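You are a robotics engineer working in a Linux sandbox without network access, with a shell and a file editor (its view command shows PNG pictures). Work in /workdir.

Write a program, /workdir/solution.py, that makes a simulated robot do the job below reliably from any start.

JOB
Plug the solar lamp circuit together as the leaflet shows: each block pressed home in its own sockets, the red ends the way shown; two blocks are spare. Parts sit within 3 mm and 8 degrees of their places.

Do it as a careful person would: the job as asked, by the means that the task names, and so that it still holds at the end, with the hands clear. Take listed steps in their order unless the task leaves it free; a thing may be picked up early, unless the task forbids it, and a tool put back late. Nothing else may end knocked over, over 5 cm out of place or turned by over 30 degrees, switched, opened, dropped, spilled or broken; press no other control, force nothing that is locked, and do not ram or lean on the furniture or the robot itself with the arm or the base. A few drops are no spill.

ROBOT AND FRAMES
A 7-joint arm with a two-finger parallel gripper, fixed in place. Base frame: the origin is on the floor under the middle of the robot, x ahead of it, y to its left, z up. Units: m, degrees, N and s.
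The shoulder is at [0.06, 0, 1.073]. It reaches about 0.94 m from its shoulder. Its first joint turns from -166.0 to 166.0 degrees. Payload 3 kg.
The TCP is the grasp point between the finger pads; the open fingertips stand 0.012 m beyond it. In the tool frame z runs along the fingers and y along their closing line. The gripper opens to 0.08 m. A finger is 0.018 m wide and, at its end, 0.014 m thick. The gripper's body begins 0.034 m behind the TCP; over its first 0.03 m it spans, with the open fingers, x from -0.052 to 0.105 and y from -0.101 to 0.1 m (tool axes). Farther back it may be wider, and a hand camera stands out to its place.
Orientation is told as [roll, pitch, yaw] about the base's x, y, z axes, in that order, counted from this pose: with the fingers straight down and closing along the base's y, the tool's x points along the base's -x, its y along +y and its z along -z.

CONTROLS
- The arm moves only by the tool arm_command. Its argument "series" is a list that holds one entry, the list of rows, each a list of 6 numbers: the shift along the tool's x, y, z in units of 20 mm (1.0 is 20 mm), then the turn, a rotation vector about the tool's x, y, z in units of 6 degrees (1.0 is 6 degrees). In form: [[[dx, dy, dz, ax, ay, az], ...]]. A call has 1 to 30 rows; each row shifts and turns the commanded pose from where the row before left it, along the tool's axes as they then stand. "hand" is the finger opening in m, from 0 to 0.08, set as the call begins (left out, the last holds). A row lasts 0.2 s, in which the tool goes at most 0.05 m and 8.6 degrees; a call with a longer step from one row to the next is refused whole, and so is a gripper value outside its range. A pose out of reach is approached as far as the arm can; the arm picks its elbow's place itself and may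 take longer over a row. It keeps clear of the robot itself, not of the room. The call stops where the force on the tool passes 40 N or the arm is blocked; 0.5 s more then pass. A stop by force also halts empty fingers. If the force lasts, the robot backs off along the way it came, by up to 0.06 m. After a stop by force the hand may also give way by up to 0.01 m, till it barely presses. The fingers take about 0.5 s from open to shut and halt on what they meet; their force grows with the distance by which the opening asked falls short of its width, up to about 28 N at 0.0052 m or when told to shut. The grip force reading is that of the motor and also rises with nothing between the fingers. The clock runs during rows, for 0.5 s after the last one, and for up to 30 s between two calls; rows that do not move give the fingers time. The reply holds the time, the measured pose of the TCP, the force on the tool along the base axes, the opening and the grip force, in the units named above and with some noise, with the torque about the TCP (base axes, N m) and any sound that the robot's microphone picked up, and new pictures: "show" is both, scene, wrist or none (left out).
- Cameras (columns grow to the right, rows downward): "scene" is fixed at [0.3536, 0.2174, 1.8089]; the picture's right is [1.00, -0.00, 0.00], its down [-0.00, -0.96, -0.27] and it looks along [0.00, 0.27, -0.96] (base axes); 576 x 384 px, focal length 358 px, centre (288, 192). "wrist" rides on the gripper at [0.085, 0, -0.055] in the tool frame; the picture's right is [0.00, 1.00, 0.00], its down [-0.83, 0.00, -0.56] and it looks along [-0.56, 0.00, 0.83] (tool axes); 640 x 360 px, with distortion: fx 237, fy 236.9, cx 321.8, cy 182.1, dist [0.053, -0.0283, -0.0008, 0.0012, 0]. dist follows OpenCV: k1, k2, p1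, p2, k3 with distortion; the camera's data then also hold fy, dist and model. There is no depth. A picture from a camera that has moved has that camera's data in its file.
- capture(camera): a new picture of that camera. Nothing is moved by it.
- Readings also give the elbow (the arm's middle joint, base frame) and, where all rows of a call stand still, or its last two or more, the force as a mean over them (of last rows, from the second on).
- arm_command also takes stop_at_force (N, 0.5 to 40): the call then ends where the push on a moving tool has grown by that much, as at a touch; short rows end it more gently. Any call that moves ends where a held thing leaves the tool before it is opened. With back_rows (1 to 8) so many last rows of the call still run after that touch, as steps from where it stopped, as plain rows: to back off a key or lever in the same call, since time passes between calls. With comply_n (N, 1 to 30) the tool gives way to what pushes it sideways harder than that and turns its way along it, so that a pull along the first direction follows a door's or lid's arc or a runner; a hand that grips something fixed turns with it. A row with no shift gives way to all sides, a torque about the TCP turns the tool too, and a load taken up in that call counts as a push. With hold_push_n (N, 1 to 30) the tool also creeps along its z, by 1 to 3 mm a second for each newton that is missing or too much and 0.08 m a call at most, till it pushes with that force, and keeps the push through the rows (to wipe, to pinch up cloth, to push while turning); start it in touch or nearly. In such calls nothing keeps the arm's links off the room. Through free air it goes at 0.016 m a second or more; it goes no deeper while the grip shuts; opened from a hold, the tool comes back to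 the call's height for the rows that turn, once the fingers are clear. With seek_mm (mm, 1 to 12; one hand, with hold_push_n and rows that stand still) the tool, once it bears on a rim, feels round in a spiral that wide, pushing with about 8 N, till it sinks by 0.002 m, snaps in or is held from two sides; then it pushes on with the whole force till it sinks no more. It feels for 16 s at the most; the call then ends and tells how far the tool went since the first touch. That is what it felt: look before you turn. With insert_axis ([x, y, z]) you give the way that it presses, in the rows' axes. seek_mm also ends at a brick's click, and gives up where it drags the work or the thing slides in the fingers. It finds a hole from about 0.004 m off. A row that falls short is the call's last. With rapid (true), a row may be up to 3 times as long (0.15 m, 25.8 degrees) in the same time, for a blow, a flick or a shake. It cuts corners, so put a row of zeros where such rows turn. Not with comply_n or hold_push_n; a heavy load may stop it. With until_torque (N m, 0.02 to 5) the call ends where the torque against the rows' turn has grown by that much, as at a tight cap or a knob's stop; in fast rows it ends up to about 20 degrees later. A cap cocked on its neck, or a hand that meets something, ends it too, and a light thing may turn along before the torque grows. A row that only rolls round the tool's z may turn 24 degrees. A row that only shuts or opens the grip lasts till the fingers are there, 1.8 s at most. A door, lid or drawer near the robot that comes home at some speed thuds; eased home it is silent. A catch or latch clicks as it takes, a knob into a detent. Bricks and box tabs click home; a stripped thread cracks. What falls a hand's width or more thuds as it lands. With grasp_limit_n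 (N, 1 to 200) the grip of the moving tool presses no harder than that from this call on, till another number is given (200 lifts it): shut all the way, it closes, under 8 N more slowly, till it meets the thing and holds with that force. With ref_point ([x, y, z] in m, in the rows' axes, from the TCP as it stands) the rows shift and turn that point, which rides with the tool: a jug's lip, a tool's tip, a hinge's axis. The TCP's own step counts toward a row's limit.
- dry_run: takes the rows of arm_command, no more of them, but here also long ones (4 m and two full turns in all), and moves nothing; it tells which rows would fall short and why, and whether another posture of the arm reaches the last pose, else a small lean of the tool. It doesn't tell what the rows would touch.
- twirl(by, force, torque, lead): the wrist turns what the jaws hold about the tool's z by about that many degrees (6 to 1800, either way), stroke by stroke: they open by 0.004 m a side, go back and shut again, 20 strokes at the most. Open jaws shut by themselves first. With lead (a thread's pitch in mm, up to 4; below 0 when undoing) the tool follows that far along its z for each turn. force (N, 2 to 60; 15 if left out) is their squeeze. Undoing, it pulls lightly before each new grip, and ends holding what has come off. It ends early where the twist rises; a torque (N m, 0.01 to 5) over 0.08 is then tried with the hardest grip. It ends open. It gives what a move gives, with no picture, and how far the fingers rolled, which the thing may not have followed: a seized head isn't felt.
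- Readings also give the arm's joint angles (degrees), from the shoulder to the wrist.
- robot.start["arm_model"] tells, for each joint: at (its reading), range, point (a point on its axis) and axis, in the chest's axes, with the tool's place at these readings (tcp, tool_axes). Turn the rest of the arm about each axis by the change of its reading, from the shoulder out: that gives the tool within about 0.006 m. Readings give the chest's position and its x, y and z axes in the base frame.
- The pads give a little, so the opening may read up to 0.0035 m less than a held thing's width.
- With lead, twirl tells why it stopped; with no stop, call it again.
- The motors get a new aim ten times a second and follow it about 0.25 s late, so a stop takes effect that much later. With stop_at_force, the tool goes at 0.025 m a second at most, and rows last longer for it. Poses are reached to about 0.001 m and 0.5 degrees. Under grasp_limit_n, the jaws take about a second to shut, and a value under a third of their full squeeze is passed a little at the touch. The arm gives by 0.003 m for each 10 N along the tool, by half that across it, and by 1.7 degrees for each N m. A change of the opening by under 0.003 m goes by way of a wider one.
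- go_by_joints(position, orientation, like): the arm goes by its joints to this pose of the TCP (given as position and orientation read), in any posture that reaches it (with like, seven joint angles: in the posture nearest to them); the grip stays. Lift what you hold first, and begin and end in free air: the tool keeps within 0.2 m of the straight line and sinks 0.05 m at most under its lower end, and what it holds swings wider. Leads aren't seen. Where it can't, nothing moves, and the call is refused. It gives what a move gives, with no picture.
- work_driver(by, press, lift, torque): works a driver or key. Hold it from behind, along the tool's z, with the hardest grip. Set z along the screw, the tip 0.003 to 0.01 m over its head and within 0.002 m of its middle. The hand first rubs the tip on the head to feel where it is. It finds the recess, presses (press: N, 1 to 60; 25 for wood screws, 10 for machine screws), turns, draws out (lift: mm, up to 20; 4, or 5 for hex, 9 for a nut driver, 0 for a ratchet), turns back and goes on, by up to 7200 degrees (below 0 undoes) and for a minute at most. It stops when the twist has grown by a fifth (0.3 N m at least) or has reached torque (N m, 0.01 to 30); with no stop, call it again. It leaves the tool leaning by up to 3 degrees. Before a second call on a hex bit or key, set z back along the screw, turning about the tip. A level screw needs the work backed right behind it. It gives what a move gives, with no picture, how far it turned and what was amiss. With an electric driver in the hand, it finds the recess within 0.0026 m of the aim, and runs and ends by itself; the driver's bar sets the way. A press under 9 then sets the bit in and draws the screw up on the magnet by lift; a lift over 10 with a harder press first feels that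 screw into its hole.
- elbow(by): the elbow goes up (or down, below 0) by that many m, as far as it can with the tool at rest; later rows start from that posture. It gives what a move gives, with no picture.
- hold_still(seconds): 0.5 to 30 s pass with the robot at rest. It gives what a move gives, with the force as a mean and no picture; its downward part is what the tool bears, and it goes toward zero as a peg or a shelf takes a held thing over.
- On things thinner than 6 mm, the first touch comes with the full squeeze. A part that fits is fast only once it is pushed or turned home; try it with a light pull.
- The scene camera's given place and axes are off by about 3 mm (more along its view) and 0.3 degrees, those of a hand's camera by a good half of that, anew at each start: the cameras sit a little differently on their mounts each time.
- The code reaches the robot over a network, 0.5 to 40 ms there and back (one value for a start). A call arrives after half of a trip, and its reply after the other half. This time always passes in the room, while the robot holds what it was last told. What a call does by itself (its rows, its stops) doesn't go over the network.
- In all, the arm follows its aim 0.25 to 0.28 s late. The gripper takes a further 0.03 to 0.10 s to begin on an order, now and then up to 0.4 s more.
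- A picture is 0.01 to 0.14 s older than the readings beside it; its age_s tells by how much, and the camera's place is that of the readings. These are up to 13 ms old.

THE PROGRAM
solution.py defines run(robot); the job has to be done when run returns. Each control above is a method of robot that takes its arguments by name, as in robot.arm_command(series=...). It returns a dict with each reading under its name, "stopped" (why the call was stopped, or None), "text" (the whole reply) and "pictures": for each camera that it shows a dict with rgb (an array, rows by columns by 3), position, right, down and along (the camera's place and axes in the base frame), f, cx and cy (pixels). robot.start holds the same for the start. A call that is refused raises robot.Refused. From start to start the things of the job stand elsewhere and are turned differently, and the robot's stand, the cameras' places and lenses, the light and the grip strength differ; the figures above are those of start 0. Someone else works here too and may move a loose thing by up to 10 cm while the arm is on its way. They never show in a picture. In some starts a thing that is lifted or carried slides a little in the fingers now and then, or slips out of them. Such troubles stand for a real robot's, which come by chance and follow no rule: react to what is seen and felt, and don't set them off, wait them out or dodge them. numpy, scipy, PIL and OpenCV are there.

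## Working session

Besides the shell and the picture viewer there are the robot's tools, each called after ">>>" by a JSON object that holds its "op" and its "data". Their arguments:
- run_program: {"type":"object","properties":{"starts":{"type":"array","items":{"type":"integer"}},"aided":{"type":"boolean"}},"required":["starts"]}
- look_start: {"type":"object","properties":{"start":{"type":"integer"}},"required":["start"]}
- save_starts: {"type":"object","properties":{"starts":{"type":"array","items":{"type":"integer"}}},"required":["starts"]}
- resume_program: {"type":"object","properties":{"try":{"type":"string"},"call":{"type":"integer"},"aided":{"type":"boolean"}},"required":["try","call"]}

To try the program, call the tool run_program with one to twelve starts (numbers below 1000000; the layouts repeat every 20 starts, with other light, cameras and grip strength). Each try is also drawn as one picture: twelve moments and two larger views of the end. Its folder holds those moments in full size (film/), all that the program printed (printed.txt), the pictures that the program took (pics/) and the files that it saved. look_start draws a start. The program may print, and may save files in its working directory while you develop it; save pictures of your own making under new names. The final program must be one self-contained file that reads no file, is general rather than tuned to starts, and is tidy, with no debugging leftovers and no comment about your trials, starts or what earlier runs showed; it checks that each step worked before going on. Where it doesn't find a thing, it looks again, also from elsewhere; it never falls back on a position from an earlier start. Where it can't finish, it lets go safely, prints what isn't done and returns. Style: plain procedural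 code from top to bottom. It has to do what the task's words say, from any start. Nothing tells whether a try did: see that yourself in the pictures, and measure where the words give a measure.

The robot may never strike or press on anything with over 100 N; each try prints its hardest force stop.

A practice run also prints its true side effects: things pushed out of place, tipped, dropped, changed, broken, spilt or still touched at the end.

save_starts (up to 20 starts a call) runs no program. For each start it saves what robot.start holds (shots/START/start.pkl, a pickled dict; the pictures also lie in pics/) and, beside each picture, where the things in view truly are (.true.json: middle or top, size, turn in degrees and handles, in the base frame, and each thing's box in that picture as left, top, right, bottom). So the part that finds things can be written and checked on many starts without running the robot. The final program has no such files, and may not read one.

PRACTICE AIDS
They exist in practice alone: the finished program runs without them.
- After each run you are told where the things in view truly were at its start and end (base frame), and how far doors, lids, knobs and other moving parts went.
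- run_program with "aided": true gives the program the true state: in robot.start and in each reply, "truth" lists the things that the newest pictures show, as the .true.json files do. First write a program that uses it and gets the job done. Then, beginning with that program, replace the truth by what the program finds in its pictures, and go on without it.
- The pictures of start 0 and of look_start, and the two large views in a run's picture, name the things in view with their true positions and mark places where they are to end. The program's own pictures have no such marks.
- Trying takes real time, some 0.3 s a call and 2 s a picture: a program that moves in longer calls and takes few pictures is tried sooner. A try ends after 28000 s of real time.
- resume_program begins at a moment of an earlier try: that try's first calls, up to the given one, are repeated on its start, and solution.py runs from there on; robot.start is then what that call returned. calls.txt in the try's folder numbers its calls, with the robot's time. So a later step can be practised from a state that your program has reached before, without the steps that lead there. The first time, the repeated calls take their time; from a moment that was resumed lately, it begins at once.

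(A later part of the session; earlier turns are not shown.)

```bash
cd /workdir; cat dev/c_scene.py dev/d_blocks.py
```

```text
# ---------------------------------------------------------------- colours and scenery

# Beside the panel's grey: log of red over green, log of blue over green, log of brightness; then the spread of each.
COLOURS = {
    "table": (-0.275, -0.11, -0.77, 0.035, 0.022, 0.2), "wood": (0.15, -0.275, -0.27, 0.025, 0.04, 0.22),
    "dim wood": (0.25, -0.41, -0.72, 0.05, 0.09, 0.33), "grey": (0, -0.005, 0.02, 0.02, 0.025, 0.22),
    "dim grey": (0.05, -0.09, -0.4, 0.045, 0.06, 0.27), "ink": (0, 0, -0.6, 0.03, 0.04, 0.4),
    "paper": (0.02, -0.04, 0.08, 0.025, 0.03, 0.3), "metal": (0.08, -0.18, -0.55, 0.11, 0.13, 0.35),
    "black": (0.07, -0.12, -1.2, 0.095, 0.125, 0.24), "lit black": (0.01, 0, -1.0, 0.045, 0.045, 0.21),
    "stripe": (0, -0.01, -0.05, 0.03, 0.04, 0.3), "red": (1.05, -0.19, -0.87, 0.2, 0.15, 0.22),
    "blue": (-0.3, 0.42, -0.74, 0.22, 0.13, 0.18), "navy": (-0.12, 0.21, -1.15, 0.1, 0.11, 0.33),
    "orange": (0.6, -0.78, -0.67, 0.06, 0.22, 0.2), "green": (-0.72, -0.57, -0.88, 0.25, 0.13, 0.23),
    "purple": (0.35, 0.57, -0.63, 0.06, 0.13, 0.18), "yellow": (0.22, -1.24, -0.48, 0.04, 0.25, 0.2),
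    "amber": (0.37, -1.15, -0.53, 0.05, 0.28, 0.23), "white": (0.05, -0.07, -0.06, 0.03, 0.04, 0.17),
    "slate": (0, -0.01, -0.59, 0.045, 0.045, 0.16), "brown": (0.32, -0.385, -1.02, 0.055, 0.075, 0.16),
    "lit brown": (0.28, -0.21, -0.91, 0.045, 0.05, 0.16), "beige": (0.13, -0.28, -0.38, 0.07, 0.08, 0.23)}
ANY_COLOUR = 0.15

# What each kind of scenery shows, and what share of it may be of any colour.
SCENERY = {
    "room": ({"grey": 0.2, "ink": 0.2, "table": 0.2}, 0.4), "table": ({"table": 1}, 0.03),
    "leaflet": ({"paper": 0.6, "ink": 0.15}, 0.25), "board": ({"wood": 0.8, "dim wood": 0.2}, 0.03),
    "label": ({"green": 0.4, "table": 0.1, "grey": 0.2, "wood": 0.1}, 0.3), "rail": ({"wood": 0.2, "dim wood": 0.8}, 0.05),
    "panel": ({"grey": 0.7, "dim grey": 0.3}, 0.03), "print": ({"grey": 0.55, "ink": 0.3, "dim grey": 0.15}, 0.03),
    "stripe": ({"yellow": 0.7, "grey": 0.2}, 0.1)}

# Boxes in the bench's frame, which is the panel's as long as that stands in its place on the board.
TABLE = (-0.597, -0.219, TABLE_Z), (0.597, 0.55, TABLE_Z)
BOARD = (-0.37, -0.175, TABLE_Z), (0.37, 0.125, BOARD_Z)
LABEL = (-0.06, -0.172, BOARD_Z), (0.06, -0.154, BOARD_Z)
RAILS = [((min(s * 0.139, s * end), y - 0.011, BOARD_Z), (max(s * 0.139, s * end), y + 0.011, -6 * MM))
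         for s in (-1, 1) for y, end in ((-0.08, 0.365), (0.04, 0.313))]
PANEL = (*-PANEL_HALF, BOARD_Z), (*PANEL_HALF, 0)
PRINT_RIM = np.array([2.5, 2.5, 0]) * MM
STRIPE = (-0.112, -0.08, 0), (0.112, -0.074, 0)
# The leaflet's frame lies in the middle of its lower front edge; its sheet leans back from there.
SHEET, SHEET_LEAN = ((-0.21, 0, 0), (0.21, 0.297, 0)), 63.2
LEAFLET_FOOT = (-0.21, 0, 0), (0.21, 0.193, 0)


def find_white(views):
    """The colour of the panel, by which all others are judged."""
    spots = place(now.panel, [[x, y, 0] for x in (-0.06, 0, 0.06) for y in (-0.03, 0.03)])
    found = [sample(view.rgb, project(view, spots))[sample(view.free, project(view, spots)) == 1] for view in views]
    return np.median(np.vstack(found), 0).astype(np.float32)


def plain_tones(view):
    logs = np.log(cv2.GaussianBlur(view.rgb.astype(np.float32), (0, 0), 0.6) / now.white + np.float32(0.04))
    return logs @ np.array([[1, 0, 1 / 3], [-1, -1, 1 / 3], [0, 1, 1 / 3]], np.float32)


def tones(view):
    """Each pixel's colour as COLOURS gives it. The table, the wood and the panel round it tell of light and shade."""
    tone = plain_tones(view)
    on_panel, sums = np.zeros_like(view.free), np.zeros((*view.free.shape, 2), np.float32)
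    paint(on_panel, view, place(now.panel, corners(*PANEL, 0.03)), 1)
    for name, in_full_light, where in (("table", -0.6, 1), ("wood", -0.12, 1), ("grey", 0.15, on_panel)):
        light = tone[..., 2] - in_full_light
        plain = (np.abs(tone[..., :2] - COLOURS[name][:2]) < 2.2 * np.array(COLOURS[name][3:5])).all(-1) * where * view.free
        sums += np.dstack([light, np.ones_like(light)]) * (plain * (light > -1.3))[..., None]
    sums = cv2.GaussianBlur(sums, (0, 0), 16)
    tone[..., 2] -= 0.6 * (sums[..., 0] - 0.001) / (sums[..., 1] + 0.002)
    return tone


def likeness(tone, colour):
    """The log of how likely a tone is on a surface of that colour."""
    colour = np.asarray(colour, np.float32)
    off = sum(((tone[..., k] - colour[..., k]) / colour[..., 3 + k]) ** 2 for k in range(3))
    return -4.5 * np.log1p(off / 6) - np.log(14 * colour[..., 3:].prod(-1))


def sheet_pose(leaflet):
    return leaflet[0], leaflet[1] @ turn(X, SHEET_LEAN)


def scenery():
    """Name, pose and box of all that is not a block, from the farthest to the nearest."""
    return [("table", now.bench, TABLE), ("leaflet", now.leaflet, LEAFLET_FOOT), ("leaflet", sheet_pose(now.leaflet), SHEET),
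            ("board", now.bench, BOARD), ("label", now.bench, LABEL), *[("rail", now.bench, rail) for rail in RAILS],
            ("panel", now.panel, PANEL), ("stripe", now.panel, STRIPE)]


def edges(view):
    """The colour's slope at each pixel, beside the steepest nearby: its square to the right, cross term and square downward."""
    root = np.sqrt(cv2.GaussianBlur(view.rgb.astype(np.float32), (0, 0), 0.7) / now.white)
    right, down = (cv2.Sobel(root, -1, k, 1 - k, scale=1 / 8) for k in (1, 0))
    slope = np.dstack([(right * right).sum(2), (2 * right * down).sum(2), (down * down).sum(2)])
    steepest = cv2.dilate(np.sqrt(slope[..., 0] + slope[..., 2]), np.ones((5, 5), np.uint8))
    return slope / (steepest[..., None] + np.float32(0.02)) ** 2


def changed(view, **parts):
    return SimpleNamespace(**{**vars(view), **parts})


def study(view):
    """The view with each pixel's tone, how well the scenery explains it, and how much of an edge it is."""
    if hasattr(view, "tone"):
        return view
    zones = np.zeros(view.free.shape, np.uint8)
    prints = [("print", now.panel, (np.minimum(*ends) - PRINT_RIM, np.maximum(*ends) + PRINT_RIM)) for ends in zip(SOCKETS, NODES)]
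    for name, pose, box in scenery() + prints:
        paint(zones, view, place(pose, corners(*box, 0.03)), list(SCENERY).index(name))
    tone = tones(view)
    names = sorted({name for shares, _ in SCENERY.values() for name in shares})
    shares = np.array([[shares.get(name, 0) for name in names] + [rest] for shares, rest in SCENERY.values()], np.float32)
    shares = cv2.blur(shares[zones], (5, 5))
    explained = shares[..., -1] * ANY_COLOUR + sum(shares[..., k] * np.exp(likeness(tone, COLOURS[name])) for k, name in enumerate(names))
    return changed(view, tone=np.dstack([tone, np.log(explained)]).astype(np.float32), edge=edges(view),
                   free=view.free * np.where(zones, 1, 0.15).astype(np.float32))


def fit_outline(views, pose, face, box, colours, spread):
    """Shifts and turns a pose on the table till a flat face of one of these colours stands out from the green.
    Gives the pose and a mark from -1 to 1."""
    (left, front, _), (right, back, top) = box
    points, signs = [], []
    for gap in (-0.02, -0.008, -0.003, 0.003, 0.008, 0.02):
        ring = [(x, y) for x in np.linspace(left - gap, right + gap, 30) for y in (front - gap, back + gap)]
        ring += [(x, y) for y in np.linspace(front - gap, back + gap, 20) for x in (left - gap, right + gap)]
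        points += [(x, y, top) for x, y in ring]
        signs += [-np.sign(gap)] * len(ring)
    points = place(face((np.zeros(3), np.eye(3))), points)
    signs = np.array(signs) * (points[:, 2] < 0.08)
    maps = []
    for view in views:
        tone = tones(view)
        own, green = np.max([likeness(tone, COLOURS[name]) for name in colours], 0), likeness(tone, COLOURS["table"])
        maps.append(np.dstack([(np.clip(own + 2, 0, 1) - np.clip(green + 2, 0, 1)) * view.free, view.free]))

    def moved(by, start):
        return nudged(start, by @ np.eye(6)[[0, 1, 5]])

    def sums(by, start):
        world = place(moved(by, start), points[signs != 0])
        seen = sum(sample(image, project(view, world)) for view, image in zip(views, maps))
        return (seen[..., 0] / np.maximum(seen[..., 1], 1)) @ signs[signs != 0], np.minimum(seen[..., 1], 1).sum(-1)

    pose = moved(climb(lambda by: sums(by, pose)[0], np.array(spread), 5, 240), pose)
    pose = moved(climb(lambda by: sums(by, pose)[0], np.array(spread) / 5, 12, 32), pose)
    total, count = sums(np.zeros(3), pose)
    return pose, total / max(count, 100)


def fit_board(views):
    return fit_outline(views, now.panel, lambda pose: pose, BOARD, ("wood", "dim wood"), (0.02, 0.02, 0.05))


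def fit_leaflet(views, near):
    return fit_outline(views, near, sheet_pose, SHEET, ("paper", "ink"), (0.08, 0.04, 0.2))


# ---------------------------------------------------------------- the blocks

# In mm: half the width, the colour, whether the +x end is red, and the colour and box of what sits on top.
KINDS = {
    "link": (7, "black", False, "stripe", (-11, -1.5, 11), (11, 1.5, 11.3)),
    "solar": (9, "blue", True, "navy", (-14, -8, 11), (10, 8, 12)),
    "diode": (9, "orange", True, "black", (-5.5, -2.2, 11), (3.5, 2.2, 15.7)),
    "fuse": (9, "purple", False, "stripe", (-10, -2.2, 11), (10, 2.2, 15.7)),
    "capacitor": (9, "green", True, "navy", (-7.3, -5.3, 11), (3.3, 5.3, 22)),
    "lamp": (9, "white", True, "amber", (-7, -4, 11), (1, 4, 21.5)),
    "resistor": (9, "yellow", False, "beige", (-7, -2.2, 11), (7, 2.2, 15.7)),
    "spare lamp": (9, "slate", True, "green", (-7, -4, 11), (1, 4, 21.5)),
    "spare resistor": (9, "brown", False, "beige", (-7, -2.2, 11), (7, 2.2, 15.7))}
HALF_LENGTH, HALF_HEIGHT, PIN_END = 15 * MM, 11 * MM, 25 * MM
# The radius of a block's edges, and the rim of a black block that looks light.
ROUNDING, DARK_RIM = 1.1 * MM, 0.3 * MM
EDGE_WEIGHT, CHANCE_EDGE = 6, 0.35

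# The ways in which a block can rest: on its pins, on its top, on either side, on either end.
RESTS = np.array([np.eye(3), turn(X, 180), turn(X, 90), turn(X, -90), turn(Y, 90), turn(Y, -90)])


def face_points(low, high):
    """Rows of a point, the normal and the area, all over a box's faces."""
    counts = np.ceil((high - low) / (3 * MM) - 0.01).astype(int)
    steps = (high - low) / counts
    cells = [a + step * (np.arange(count) + 0.5) for a, step, count in zip(low, steps, counts)]
    return [(*point, *np.eye(3)[k] * side, steps.prod() / steps[k]) for k in range(3) for side, level in ((-1, low[k]), (1, high[k]))
            for point in itertools.product(*cells[:k], [level], *cells[k + 1:])]


def edge_points(low, high, radius, creases):
    """Rows for the pieces of a rounded box's edges: the middle of the rounding, the piece itself,
    the sum of the normals of the two faces that meet there, the radius, and whether it shows against the box itself."""
    rows = []
    for k in range(3):
        count = int(np.ceil((high[k] - low[k]) / (3 * MM) - 0.2))
        piece = np.eye(3)[k] * (high[k] - low[k] - radius) / max(count, 1)
        for number, sides in itertools.product(range(count), itertools.product((-1, 1), repeat=2)):
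            sides = np.insert(sides, k, 0)
            middle = (low + high) / 2 + sides * ((high - low) / 2 - radius) + piece * (number - (count - 1) / 2)
            rows.append((*middle, *piece, *sides, radius, creases))
    return np.array(rows)


def make_shape(kind):
    """A block as boxes, with points on their faces and edges. Its frame lies in the middle of its body."""
    half, colour, red_end, top_colour, top_low, top_high = KINDS[kind]
    parts = [(colour, (-15, -half, -11), (10 if red_end else 15, half, 11)), (top_colour, top_low, top_high)]
    parts += [("red", (10, -half, -11), (15, half, 11))] * red_end
    parts += [("metal", (x - 1.7, -1.7, -25), (x + 1.7, 1.7, -11)) for x in (-9.5, 9.5)]
    boxes = np.array([(low, high) for _, low, high in parts]) * MM
    faces = []
    for (name, _, _), box in zip(parts, boxes):
        for row in face_points(*box):
            look = "stripe" if (kind, name, row[5]) == ("capacitor", "navy", 1) else name
            faces.append((*row, *COLOURS[look], *COLOURS.get("lit " + look, COLOURS[look])))
    faces = np.random.default_rng(0).permutation(np.array(faces, np.float32))
    outside = faces[:, None, :3] + faces[:, None, 3:6] * 0.1 * MM
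    faces = faces[~((outside > boxes[:, 0]) & (outside < boxes[:, 1])).all(2).any(1)]
    body = np.array([15, half, 11]) * MM - DARK_RIM * (kind == "link")
    pins = np.vstack([edge_points(*box, 1.7 * MM, False) for box in boxes[-2:]])
    edges = [edge_points(-body, body, ROUNDING, True), pins[pins[:, 8] <= 0]]
    if kind == "link":
        stripe = edge_points(*boxes[1], 0, True)
        edges.append(stripe[stripe[:, 8] > 0] * (1, 1, 1, 1, 1, 1, 0, 0, 1, 1, 1))
    if red_end:
        ring = edge_points(-body, boxes[0, 1], 0, True)
        edges.append(ring[ring[:, 6] > 0] * (1, 1, 1, 1, 1, 1, 0, 1, 1, 1, 1))
    return SimpleNamespace(half=half * MM, polar=red_end, boxes=boxes, faces=faces, edges=np.vstack(edges).astype(np.float32),
                           tips=np.vstack([corners(*box) for box in boxes]))


SHAPES = {kind: make_shape(kind) for kind in KINDS}


def in_sight(shape, points, camera, depth=0.1 * MM):
    """Which of a block's points its own boxes don't hide from a camera, given in the block's frame."""
    ray = (camera - points + 1e-9)[:, None]
    inset = np.minimum(depth, (shape.boxes[:, 1] - shape.boxes[:, 0]) / 3)
    near, far = (shape.boxes[:, 0] + inset - points[:, None]) / ray, (shape.boxes[:, 1] - inset - points[:, None]) / ray
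    enter, leave = np.minimum(near, far).max(2), np.maximum(near, far).min(2)
    return ~((leave > enter) & (leave > 0)).any(1)


def unblocked(views, blocks):
    """The views with these blocks left out of account."""
    masked = []
    for view in views:
        free = view.free.copy()
        for block in blocks:
            for box in SHAPES[block.kind].boxes:
                paint(free, view, place(block.pose, corners(*box)), 0)
        masked.append(changed(view, free=free, rims=np.dstack([view.edge, free])))
    return masked


def camera_seen_from(poses, view):
    """For each pose: where the camera is in its frame, and the matrix that takes a ray from there into the picture."""
    camera = eye(view)
    source = ((camera[0] - poses[0])[:, None] @ poses[1]).astype(np.float32)
    return source, (view.lens @ camera[1].T @ poses[1]).transpose(0, 2, 1).astype(np.float32)


def colour_match(kind, views, poses, every=1, most=3):
    """For each of some similar poses: how much better a block there explains the pixels than the scenery does,
    and how many pixels tell."""
    faces = SHAPES[kind].faces[::every]
    match, pixel_count = np.zeros((2, len(poses[0])))
    for view in views:
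        source, to_picture = camera_seen_from(poses, view)
        seen = faces[in_sight(SHAPES[kind], faces[:, :3], source[0, 0])]
        q = (seen[:, :3] - source) @ to_picture
        pixels = q[..., :2] / q[..., 2:]
        facing = np.maximum(source[:, 0] @ seen[:, 3:6].T - (seen[:, :3] * seen[:, 3:6]).sum(1), 0)
        area = facing * seen[:, 6] * view.lens[0, 0] ** 2 / q[..., 2] ** 3 * sample(view.free, pixels)
        tone = sample(view.tone, pixels)
        looks = np.where(seen[:, 3:6] @ poses[1][0, 2:].T > 0.7, seen[:, 13:], seen[:, 7:13])
        match += (area * np.clip(likeness(tone, looks) - tone[..., 3], -5, most)).sum(1)
        pixel_count += area.sum(1)
    return match, pixel_count


def edges_seen(shape, camera):
    """The pieces of a block's edges that show to a camera, given in its frame, and the points at which they show."""
    middle, sides = shape.edges[:, :3], shape.edges[:, 6:9]
    facing = (camera - middle) * sides
    at_rim = (facing < 0).any(1) & (facing > 0).any(1)
    outward = sides * np.where(at_rim[:, None], np.abs(facing).sum(1, keepdims=True) - np.abs(facing), 1)
    points = middle + outward / np.linalg.norm(outward, axis=1, keepdims=True) * shape.edges[:, 9:10]
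    shown = (at_rim | (shape.edges[:, 10] > 0)) & in_sight(shape, points, camera, MM)
    return shape.edges[shown], points[shown]


def edge_match(kind, views, poses):
    """For each of some similar poses: for how many pixels the block's edges run along edges of the pictures,
    beyond what chance gives. The far edge of a face that is seen edge-on doesn't count."""
    match = np.zeros(len(poses[0]))
    for view in views:
        source, to_picture = camera_seen_from(poses, view)
        seen, points = edges_seen(SHAPES[kind], source[0, 0])
        rays, distance = points - source, np.linalg.norm(source, axis=-1)
        weight = np.clip((-rays * seen[:, 6:9]).max(-1) / distance / 0.2, 0, 1) * distance / distance[0]
        q, piece = rays @ to_picture, seen[:, 3:6] @ to_picture
        pixels = q[..., :2] / q[..., 2:]
        right, down = np.moveaxis((piece[..., :2] - pixels * piece[..., 2:]) / q[..., 2:], -1, 0)
        slope = np.moveaxis(sample(view.rims, pixels), -1, 0)
        across = np.sqrt(np.maximum(slope[0] * down ** 2 - slope[1] * right * down + slope[2] * right ** 2, 0))
        match += (weight * slope[3] * (across - CHANCE_EDGE * np.hypot(right, down))).sum(1)
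    return match


def merit(kind, views, poses):
    return colour_match(kind, views, poses)[0] + EDGE_WEIGHT * edge_match(kind, views, poses)


def one(pose):
    return pose[0][None], pose[1][None]


def covered(pose, box, points):
    """Which points lie over or under a box."""
    q = local(pose, points)[..., :2]
    return ((q > box[0][:2]) & (q < box[1][:2])).all(-1)


def floor_under(points):
    """The height of the table, the board or the panel under each point."""
    height = np.full(np.shape(points)[:-1], now.bench[0][2] + TABLE_Z)
    for pose, box in ((now.bench, BOARD), (now.panel, PANEL)):
        height[covered(pose, box, points)] = pose[0][2] + box[1][2]
    return height


def resting(kind, spot, rot):
    """The pose of a block, turned so, that rests on what is under a spot."""
    depth = -(SHAPES[kind].tips @ np.swapaxes(rot, -1, -2))[..., 2].min(-1)
    return spot * [1, 1, 0] + Z * (floor_under(spot) + depth)[..., None], rot


def tilt_from_rest(rot):
    return np.degrees(np.arccos(min(1, np.abs(rot[2]).max())))


def refine(kind, views, pose, spread=1.0, rounds=14):
    """The block at the pose nearby that fits best."""
    spread = spread * np.array([1.5 * MM] * 3 + [0.08] * 3)
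    pose = nudged(pose, climb(lambda by: merit(kind, views, nudged(pose, by)), spread, rounds))
    return judge(kind, views, pose)


def judge(kind, views, pose):
    """A block at a pose, with its merit, its number of pixels, and whether the pictures show it or show that it is gone.
    Glare or the panel's print can spoil what the colours tell, so the edges count for that too."""
    colour, pixel_count = (float(value[0]) for value in colour_match(kind, views, one(pose)))
    outline = edge_match(kind, views, one(pose))[0]
    evidence = colour / (pixel_count + 50) + 3 * outline / np.sqrt((pixel_count + 50) * max(1, len(views)))
    tips = place(pose, SHAPES[kind].tips)
    afloat = np.clip(abs((tips[:, 2] - floor_under(tips)).min()) / (5 * MM) - 0.6, 0, 2)
    odd = 0.2 * (np.clip(tilt_from_rest(pose[1]) / 8 - 0.5, 0, 1) + afloat)
    return SimpleNamespace(kind=kind, pose=pose, merit=colour + EDGE_WEIGHT * outline - odd * pixel_count, pixels=pixel_count,
                           mark=evidence,
                           shown=evidence > 1.5 and colour > -0.5 * pixel_count, gone=pixel_count > 300 and evidence < 0.5)


def flipped(pose):
    return pose[0], pose[1] @ turn(Z, 180)


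def red_end_lead(kind, views, pose):
    """By how much each pixel's colour speaks for the red end being where the pose has it, and not at the other end."""
    (right, pixel_count), (wrong, _) = (colour_match(kind, views, one(way), most=12) for way in (pose, flipped(pose)))
    return (right - wrong)[0] / (pixel_count[0] + 300) if SHAPES[kind].polar else 0


def views_on(views, point, most=4):
    """The views that show most of what is at a point."""
    ball = point + corners([-0.012] * 3, [0.012] * 3, 0.012)
    sizes = np.array([sample(view.free, project(view, ball)).mean() / np.sum((eye(view)[0] - point) ** 2) for view in views])
    return [views[k] for k in np.argsort(-sizes)[:most] if sizes[k] > 0.1 * sizes.max()]


def search(kind, views, point, hints=()):
    """Tries every way in which a block of this kind may rest near a point, and those of some blocks seen there before."""
    views = views_on(views, point)
    if not views:
        return None
    lifts = (0, 7, 14) if floor_under(point) < now.panel[0][2] - 0.01 else (-14, -7, 0, 7)
    shifts = np.array(list(itertools.product((-6, -2, 2, 6), (-6, -2, 2, 6), lifts))) * MM
    tries = []
    for rest in RESTS if SHAPES[kind].polar else RESTS[[0, 1, 2, 4]]:
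        found = []
        for rot in turn(Z, np.arange(0, 360, 20)) @ rest:
            spots = resting(kind, point + shifts, rot)[0] + shifts * Z
            colour = colour_match(kind, views, (spots, np.tile(rot, (len(spots), 1, 1))), 4)[0]
            found.append((colour.max(), spots[colour.argmax()], rot))
        found.sort(key=lambda entry: -entry[0])
        tries += found[:1] + [entry for entry in found if angle_between(entry[2], found[0][2]) > 50][:1]
    tries.sort(key=lambda entry: -entry[0])
    poses = [(spot, rot) for colour, spot, rot in tries[:6] if colour > max(0, 0.5 * tries[0][0])]
    poses += [hint.pose for hint in hints if hint.kind == kind and np.linalg.norm(hint.pose[0] - point) < 0.03]
    fits = sorted((refine(kind, views, pose, 1.3, 6) for pose in poses), key=lambda fit: -fit.merit)
    return max((refine(kind, views, fit.pose) for fit in fits[:2]), key=lambda fit: fit.merit, default=None)


def sightings(views, middle, half, kinds):
    """Places in a part of the bench where the pictures show a kind's colour, the clearest first: (strength, kind, point)."""
    grid = plane_grid(half, 4 * MM) @ now.bench[1].T + middle
    on_table = covered(now.bench, TABLE, grid) & ~covered(now.leaflet, LEAFLET_FOOT, grid)
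    votes = {kind: [] for kind in kinds}
    layers = [grid * [1, 1, 0] + Z * (floor_under(grid) + height)[..., None] for height in (0.008, 0.017, 0.026)]
    for layer in layers:
        totals, weight = {kind: 0 for kind in kinds}, 2
        for view in views:
            pixels = project(view, layer)
            share = sample(view.free, pixels) / np.sum((layer - eye(view)[0]) ** 2, -1)
            tone, weight = sample(view.tone, pixels), weight + share
            for kind in kinds:
                body, top = KINDS[kind][1], KINDS[kind][3]
                own = np.maximum(likeness(tone, COLOURS[top]) - 1.5, likeness(tone, COLOURS[body]))
                own = np.maximum(own, likeness(tone, COLOURS.get("lit " + body, COLOURS[body])))
                totals[kind] = totals[kind] + share * np.clip(own - tone[..., 3], -1, 3)
        for kind in kinds:
            votes[kind].append(cv2.GaussianBlur(totals[kind] / weight, (0, 0), 1.5))
    found = []
    for kind in kinds:
        best = np.max(votes[kind], 0) * on_table
        for row, col in np.argwhere((best == cv2.dilate(best, np.ones((7, 7), np.uint8))) & (best > 0.5)):
            found.append((best[row, col], kind, layers[np.argmax(votes[kind], 0)[row, col]][row, col]))
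    return sorted(found, key=lambda entry: -entry[0])
```

```bash
cd /workdir; cat dev/e_room.py dev/f_look.py
```

```text
# ---------------------------------------------------------------- room to move

CELL, MAP_CELLS = 1 * MM, 1500
CLEARANCE = 2.5 * MM
# Above this height over the panel no block can be in the way.
FREE_AIR = 0.045

# The gripper's body, the camera and the last link, in mm in the tool's frame, each a little too large.
HAND = np.vstack([corners(np.array(low) * MM, np.array(high) * MM, step * MM) for low, high, step in (
    ((-25, -105, -50), (25, 105, -31.5), 9), ((-35, -105, -103), (35, 105, -47), 14),
    ((-54, -23, -85), (-30, 23, -43), 9), ((25, -23, -85), (97, 23, -46), 9), ((97, -23, -90), (108, 23, -59), 9),
    ((-50, -50, -150), (50, 50, -100), 25), ((-80, -80, -260), (80, 80, -150), 32))]).astype(np.float32)


def hand_points(width, opening):
    """Points on the hand, with the room that the fingers sweep between two openings."""
    boxes = zip(finger_boxes(width), finger_boxes(opening))
    fingers = [corners(np.min([*shut, *wide], 0), np.max([*shut, *wide], 0), 6 * MM) for shut, wide in boxes]
    return np.vstack([*fingers, HAND]).astype(np.float32)


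def cells(points):
    return (points[..., :2] - now.bench[0][:2].astype(np.float32)) / np.float32(CELL) + MAP_CELLS // 2


def height_map(without=(), leaflet_margin=0.006, tight=False):
    """The heights of all that stands about, seen from above and, unless it is to be tight, widened by the clearance."""
    solids = [place(pose, corners(*box)) for name, pose, box in scenery() if name != "leaflet"]
    solids += [place(block.pose, corners(*box)) for block in now.blocks for box in SHAPES[block.kind].boxes
               if not any(block is other for other in without)]
    side, run = SHEET[1][0] + leaflet_margin + now.leaflet_doubt, 1 / np.tan(np.radians(SHEET_LEAN))
    solids += [place(now.leaflet, corners((-side, (top - 0.005) * run - leaflet_margin, 0), (side, LEAFLET_FOOT[1][1] + 0.1, top)))
               for top in np.arange(0.005, 0.275 + leaflet_margin, 0.005)]
    solids.append(now.shoulder + turn(Z, np.arange(0, 360, 20)) @ [0.14, 0, 0.15])
    heights = np.zeros((MAP_CELLS, MAP_CELLS), np.float32)
    for points in sorted(solids, key=lambda points: points[:, 2].max()):
        cv2.fillConvexPoly(heights, cv2.convexHull((cells(points) * 16).round().astype(np.int32)), float(points[:, 2].max()), shift=4)
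    return heights - MM if tight else cv2.dilate(heights, cv2.getStructuringElement(cv2.MORPH_ELLIPSE, (5, 5)))


def above(heights, points):
    col, row = np.moveaxis(np.clip(cells(points) + 0.5, 0, MAP_CELLS - 1).astype(int), -1, 0)
    return points[..., 2] - heights[row, col]


def is_clear(heights, poses, points):
    """For each tool pose, whether these points of the hand stay clear of the map."""
    clear = np.ones(len(poses[0]), bool)
    for part in np.array_split(points, 1 + len(points) // 200):
        some = poses[0][clear].astype(np.float32), poses[1][clear].astype(np.float32)
        clear[clear] = above(heights, place(some, part)).min(1) > CLEARANCE
    return clear


def ease(heights, poses):
    """For each tool pose, the degrees left to a joint's limit; below 0 out of reach or with the forearm in the way."""
    if not len(poses[0]):
        return np.zeros(0)
    spare, joints = reach(poses)
    forearm = joints[:, 4, None] + np.linspace(0, 1, 6)[:, None] * (joints[:, 3] - joints[:, 4])[:, None]
    skin = forearm[:, :, None] + 0.07 * np.array([X, -X, Y, -Y, -Z, *(turn(Z, np.arange(45, 360, 90)) @ (X - Z) * 0.71)])
    own = np.linalg.norm((skin - now.shoulder)[..., :2], axis=-1) < 0.16
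    return np.where(((above(heights, skin) > 0) | own).all((1, 2)), spare, -1)


def take(poses, which):
    return poses[0][which], poses[1][which]


def stack(way):
    return np.array([pose[0] for pose in way]), np.array([pose[1] for pose in way])


def carried():
    """Points on the hand as it is now and on what it holds."""
    points = hand_points(now.reply["gripper_width"], now.reply["gripper_width"])
    return np.vstack([points, place(now.held.pose, SHAPES[now.held.kind].tips)]) if now.held else points


def in_free_air(poses, points):
    """The poses, raised as far as it takes for these points to pass over any block."""
    lowest = poses[0][..., 2] + (poses[1][..., 2, :] @ points.T).min(-1)
    return poses[0] + Z * np.maximum(0, now.bench[0][2] + FREE_AIR - lowest)[..., None], poses[1]


# ---------------------------------------------------------------- moving

class Setback(Exception):
    """A step went otherwise than planned."""


def send(way, **options):
    """Runs the tool from where it is through these poses and lets it settle. Tells whether it got through."""
    way, start = list(way) + [way[-1]] * 2, tool_pose()
    while way:
        part, way = way[:30], way[30:]
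        asked = {name: value for name, value in options.items() if name != "show" or not way}
        now.reply = now.robot.arm_command(series=[rows_for(start, part)], **asked)
        if "wrist" in now.reply["pictures"] and not now.reply["stopped"]:
            now.correction = join(inverse(read_pose()), join(camera_pose(now.reply["pictures"]["wrist"]), inverse(CAMERA)))
        now.snapped = now.snapped or "snap" in str(now.reply.get("heard"))
        if now.reply["stopped"]:
            trace("stopped", now.reply["stopped"], now.reply["contact_force"])
            return False
        start = part[-1]
    return True


def wait(rows=1, **options):
    send([tool_pose()] * rows, **options)


def slide(pose, step=0.035, **options):
    return send(line(tool_pose(), pose, step), **options)


def approach(pose, direction, gaps, within=3 * MM, **options):
    """Nears a pose from one side by stages, each of which takes out what the last one left over.
    A touch on the last few millimetres only ends the approach."""
    for number, gap in enumerate([*gaps, gaps[-1], gaps[-1]]):
        goal = pose[0] + direction * gap, pose[1]
        miss = np.linalg.norm(goal[0] - tool_pose()[0])
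        if number >= len(gaps) and miss < within:
            break
        if not slide(goal, 0.02 if miss > 0.012 else 0.003, stop_at_force=4, **options):
            trace("met", ((tool_pose()[0] - pose[0]) @ pose[1] * 1000).round(1), np.array(now.reply["contact_force"]) @ pose[1], np.array(now.reply["moment"]) @ pose[1])
            keep("met", look(), pose)
            if np.linalg.norm(pose[0] - tool_pose()[0]) > 3 * MM:
                raise Setback("the hand met something")
            slide(raised(tool_pose(), MM))
            return
    trace("left over", ((goal[0] - tool_pose()[0]) * 1000).round(1), round(angle_between(tool_pose()[1], pose[1]), 1), number - len(gaps))
    if np.linalg.norm(goal[0] - tool_pose()[0]) > 3 * MM or angle_between(tool_pose()[1], pose[1]) > 3:
        raise Setback("the arm didn't get there")


def would_reach(way):
    some = [way[k] for k in np.unique(np.linspace(0, len(way) - 1, 30).round().astype(int))]
    try:
        reply = now.robot.dry_run(series=[rows_for(tool_pose(), some)])
    except now.robot.Refused:
        return False
    trace("dry", reply["text"][:160]) if reply.get("would fall short") else None
    return not reply.get("would fall short")


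def at_home(pose):
    """Upright over the near side of the board, with about the same bearing and the same spin."""
    spot = local(now.bench, now.shoulder + turn(Z, heading(pose[0] - now.shoulder)) @ [0.46, 0, 0])
    return place(now.bench, np.clip(spot, (-0.35, -0.15, 0.13), (0.35, -0.08, 0.13))), turn(Z, lean_and_spin(pose)[1]) @ FINGERS_DOWN


def route(goal, then=()):
    """A way through free air to a pose from which the arm also reaches the poses that follow, or None."""
    points = carried()
    start = in_free_air(tool_pose(), points)
    for stops, margin in (([], 0.03), ([at_home(start)], 0.03), ([at_home(start), at_home(goal)], 0.003)):
        stops = [start, *stops, goal]
        way = [in_free_air(pose, points) for a, b in zip(stops, stops[1:]) for pose in line(a, b, 0.034)]
        heights = height_map(leaflet_margin=margin)
        good = is_clear(heights, stack(way), points) & (ease(heights, stack(way)) >= 0)
        if good[min(4, good.argmax()):].all() and good[-1] and would_reach(way + list(then)):
            return way
    return None


def rise():
    """Lifts the hand straight into free air."""
    pose = in_free_air(tool_pose(), carried())
    if pose[0][2] > tool_pose()[0][2] + 3 * MM and not slide(pose, 0.02):
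        raise Setback("the lift was stopped")


def travel(goal, then=(), **options):
    """Goes through free air to a pose; False, with the hand only lifted, if there is no way."""
    rise()
    if abs(now.reply["joint angles"][2]) > 20:
        now.reply = now.robot.elbow(by=0.2)
    way = route(goal, then)
    if way is None:
        trace("no route", local(now.bench, goal[0]))
        return False
    if not send(line(tool_pose(), way[0])[:-1] + way, **options):
        raise Setback("the arm was stopped on its way")
    return True


def look():
    """A picture from where the hand is."""
    if "wrist" not in now.reply["pictures"] or now.reply["stopped"]:
        wait(show="wrist")
    return make_view(now.reply)


# ---------------------------------------------------------------- looking round

NUMBER_OF = {kind: 6 if kind == "link" else 1 for kind in KINDS}
TWINS = {"lamp": "spare lamp", "spare lamp": "lamp"}


def aimed(target, distance, yaw, dip):
    """The tool pose from which the camera looks at a point, down by an angle and back toward the hand."""
    rot = turn(Z, yaw) @ turn(Y, dip - CAMERA_DIP) @ FINGERS_DOWN
    return target - rot @ (CAMERA_ALONG * distance + CAMERA_AT), rot


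def view_from(poses):
    """A picture from the first of these poses that the hand can get to, as a list of one or none."""
    heights = height_map()
    for pose in poses:
        pose = in_free_air(pose, carried())
        if ease(heights, one(pose))[0] > 5 and is_clear(heights, one(pose), carried())[0] and travel(pose, show="wrist"):
            return [look()]
    return []


def find_panel():
    """Looks down from high up, first toward the wood that the fixed camera shows, till the panel is in view."""
    scene = make_view(now.robot.start, "scene")
    ray = find_wood(scene)
    first = 30 if ray is None else heading(scene.given[0] + ray * (now.shoulder[2] - 0.29 - scene.given[0][2]) / ray[2] - now.shoulder)
    slide((np.array([*tool_pose()[0][:2], now.shoulder[2] + 0.03]), tool_pose()[1]))
    for swing, radius in ((0, 0.45), (0, 0.55), (25, 0.5), (-25, 0.5), (-55, 0.5), (55, 0.5)):
        facing = turn(Z, first + swing)
        slide((now.shoulder + facing @ [radius, 0, 0], facing @ turn(Y, 10) @ FINGERS_DOWN), show="wrist")
        view = look()
        panel = match_panel(view, now.shoulder + facing @ [0.58, 0, -0.29])
        panel = panel and fit_panel([view], panel, 6 * MM, with_mount=True)
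        now.mount = np.zeros(6)
        if panel:
            now.panel = now.bench = panel
            return view
    raise Setback("the panel isn't to be seen")


def survey_views(shift=0.0):
    """Pictures of the whole bench, in two rows."""
    yaw, views = heading(now.bench[1][:, 1]), []
    for u, v in ((-0.33, -0.11), (-0.12, -0.11), (0.12, -0.11), (0.33, -0.11), (0.33, 0.12), (0.12, 0.12), (-0.12, 0.12), (-0.33, 0.12)):
        target = place(now.bench, [u + shift, v - abs(shift) / 2, TABLE_Z])
        views += view_from([aimed(target, distance, yaw + spin, dip) for spin in (shift * 500, 0, 40, -40)
                            for dip, distance in ((75, 0.27), (65, 0.28), (56, 0.29), (48, 0.3), (40, 0.33))])
    return views


def get_bearings():
    """Finds the panel, the camera's error, the board, the leaflet and the blocks."""
    views = [find_panel()]
    now.leaflet, now.leaflet_doubt = join(now.bench, (np.array([0, 0.14, TABLE_Z]), np.eye(3))), 0.15
    yaw = heading(now.panel[1][:, 1])
    for distance, spin, dip in ((0.2, 0, 75), (0.17, -60, 56), (0.17, 0, 56), (0.17, 75, 56), (0.18, 140, 56)):
        views += view_from([aimed(now.panel[0], distance, yaw + spin, dip + lean) for lean in (0, -12, 12)])
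    for within in (7 * MM, 3 * MM):
        now.panel = now.bench = fit_panel(views, now.panel, within, with_mount=True) or now.panel
    wide = survey_views()
    for within in (4 * MM, 2 * MM):
        panel = fit_panel(views + wide, now.panel, within, with_mount=True)
        now.panel = panel or now.panel
    if panel is None:
        raise Setback("the pictures of the panel don't agree")
    now.white = find_white(views + wide)
    now.bench, mark = fit_board(wide)
    trace("board", local(now.panel, now.bench[0]), mark)
    locate_leaflet(wide + views[:1])
    keep("survey", wide + views)
    scan(wide + views, now.bench[0], (0.56, 0.3))


def locate_leaflet(views):
    pose, mark = fit_leaflet(views, join(now.bench, (np.array([0, 0.2, TABLE_Z]), np.eye(3))))
    trace("leaflet", local(now.bench, pose[0]), mark)
    if mark > 0.6:
        now.leaflet, now.leaflet_doubt = pose, 0


def settled(block, views):
    """The block with its red end the right way, and laid flat on what is under it if the pictures allow that."""
    if red_end_lead(block.kind, views, block.pose) < -0.3:
        block = refine(block.kind, views, flipped(block.pose))
    rot = block.pose[1]
    up = np.argmax(np.abs(rot[2]))
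    level = Rotation.align_vectors([Z], [rot[:, up] * np.sign(rot[2, up])])[0].as_matrix() @ rot
    pose = resting(block.kind, block.pose[0], level)
    if tilt_from_rest(rot) > 12 or abs(pose[0][2] - block.pose[0][2]) > 3 * MM:
        return block
    flat = refine(block.kind, views, pose, np.array([1, 1, 0, 0, 0, 1]), 9)
    return flat if flat.merit > block.merit - 0.3 * block.pixels else block


def others(*blocks):
    return [block for block in now.blocks if not any(block is left_out for left_out in blocks)]


def missing_kinds():
    return [kind for kind, number in NUMBER_OF.items() for _ in range(number - sum(block.kind == kind for block in now.blocks))]


def discover(views, middle, half, hints):
    """The missing blocks that show in a part of the bench. Where kinds look alike, the best match of them all decides."""
    missing, spots = missing_kinds(), []
    for strength, kind, point in sightings(views, middle, half, sorted(set(missing))):
        spot = next((spot for spot in spots if np.linalg.norm(spot.point - point) < 0.022), None)
        if spot is None and len(spots) < len(missing) + 5:
            spot = SimpleNamespace(point=point, strength=strength, fits={})
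            spots.append(spot)
        if spot and kind not in spot.fits and strength > 0.75 * spot.strength and len(spot.fits) < 3:
            fit = spot.fits[kind] = search(kind, views, point, hints)
            trace("sighted", kind, strength, local(now.bench, point), fit and (round(fit.mark, 2), round(fit.merit)))
            if fit and fit.shown and len(spot.fits) == 1:
                spot.point = fit.pose[0]
            if fit and kind in TWINS:
                spot.fits[TWINS[kind]] = refine(TWINS[kind], views_on(views, point), fit.pose)
    merits = np.zeros((len(spots), len(missing)))
    for row, spot in enumerate(spots):
        good = {kind: fit.merit for kind, fit in spot.fits.items() if fit and fit.shown}
        merits[row] = [good[kind] if kind in good and good[kind] > 0.7 * max(good.values()) else 0 for kind in missing]
    found = []
    for row, col in sorted(zip(*linear_sum_assignment(-merits)), key=lambda pair: -merits[pair]):
        fit = spots[row].fits.get(missing[col])
        if merits[row, col] > 0 and all(np.linalg.norm(other.pose[0] - fit.pose[0]) > 0.03 for other in found):
            found.append(settled(fit, views_on(views, fit.pose[0])))
    return found


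def scan(views, middle, half, anew=()):
    """Renews what is known of the loose blocks in a part of the bench: drops those that are gone, adds those missing.
    Some blocks may be searched for anew, in case they lie otherwise than was thought."""
    if not views:
        return
    now.blocks = others(*anew)
    views = [study(view) for view in views]
    for block in others(*now.seated):
        if (np.abs(local((middle, now.bench[1]), block.pose[0])[:2]) < half).all():
            clear = unblocked(views_on(views, block.pose[0]), others(block))
            fit = refine(block.kind, clear, block.pose, 1, 10)
            if fit.gone:
                trace("gone", block.kind, local(now.bench, block.pose[0]), fit.mark, fit.pixels)
                now.blocks = others(block)
            elif fit.pixels > block.pixels:
                vars(block).update(vars(settled(fit, clear)))
    for _ in range(3):
        found = missing_kinds() and discover(unblocked(views, now.blocks), middle, half, anew)
        if not found:
            return
        now.blocks += found


def survey():
    """Looks over the whole bench anew, each time from other places."""
    now.surveys += 1
    views = survey_views(0.05 * (-1) ** now.surveys * (1 + now.surveys % 3) / 2)
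    follow_panel(views)
    locate_leaflet(views)
    scan(views, now.bench[0], (0.56, 0.3), others(*now.seated))


def close_views(target, count):
    """Pictures of a spot from nearby, from sides as unlike as the arm can get."""
    heights, number = height_map(leaflet_margin=0.02), 700
    draw = now.random.uniform
    leans = turn(Z, draw(0, 360, number)) @ X * draw(0, 45, (number, 1))
    rot = Rotation.from_rotvec(leans, degrees=True).as_matrix() @ turn(Z, draw(0, 360, number)) @ FINGERS_DOWN
    rays = turn(Y, draw(-4, 20, number)) @ CAMERA_ALONG + Y * draw(-0.3, 0.3, (number, 1))
    rays = rays / np.linalg.norm(rays, axis=1, keepdims=True) * draw(0.15, 0.25, (number, 1))
    poses = in_free_air((target - (rot @ (rays + CAMERA_AT)[..., None])[..., 0], rot), carried())
    poses = take(poses, is_clear(heights, poses, carried()))
    poses = take(poses, ease(heights, poses) > 8)
    sight = poses[0] + poses[1] @ CAMERA_AT - target
    distance = np.linalg.norm(sight, axis=1)
    sight /= distance[:, None]
    hidden = (above(heights, target + sight[:, None] * np.arange(0.028, 0.12, 0.005)[:, None]) < 6 * MM).any(1)
    worth = -5 * distance - hidden - 2 * np.abs(sight[:, 2] - 0.75)
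    views, seen = [], []
    for _ in range(count + 4):
        if len(views) == count or not len(worth):
            break
        unlike = np.min([np.linalg.norm(sight - old, axis=1) for old in seen], 0) if seen else 0
        spin = np.abs(lean_and_spin(poses)[1] - lean_and_spin(tool_pose())[1])
        best = np.argmax(worth + np.minimum(unlike, 1) - spin / 600)
        worth[best] -= 9
        if travel(take(poses, best), hand=0 if now.held else WIDE_OPEN, show="wrist"):
            views.append(study(look()))
            seen.append(sight[best])
    return views


def inspect(kind, point):
    """Looks closely round a point and gives the loose block of this kind that lies there."""
    views = close_views(point, 3)
    if not views:
        raise Setback(f"the camera can't get near the {kind} block")
    keep("inspect", views, kind, point)
    scan(views, point, (0.13, 0.13), [block for block in loose(kind) if np.linalg.norm(block.pose[0] - point) < 0.012])
    block = min(loose(kind), key=lambda block: np.linalg.norm(block.pose[0] - point), default=None)
    if block is None or np.linalg.norm(block.pose[0] - point) > 0.04:
        raise Setback(f"the {kind} block isn't where it was")
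    trace("inspected", kind, block.mark, local(now.bench, block.pose[0]), block.pose[1][2], heading(block.pose[1][:, 0]))
    return block


def loose(kind):
    return [block for block in others(*now.seated) if block.kind == kind]


def follow_panel(views):
    """Measures the panel again, as it is not fixed, and moves the blocks in it along."""
    panel = fit_panel(views, now.panel, 4 * MM)
    for view in views_on(views, now.panel[0], 3):
        guess = None if panel else match_panel(view, now.panel[0])
        if guess and abs(guess[0][2] - now.panel[0][2]) < 0.02:
            panel = fit_panel(views, (np.array([*guess[0][:2], now.panel[0][2]]), guess[1]), 7 * MM)
    now.panel_lost = panel is None
    if now.panel_lost:
        raise Setback("the panel isn't where it was")
    for block in now.seated:
        block.pose = join(panel, join(inverse(now.panel), block.pose))
    now.panel = panel
```

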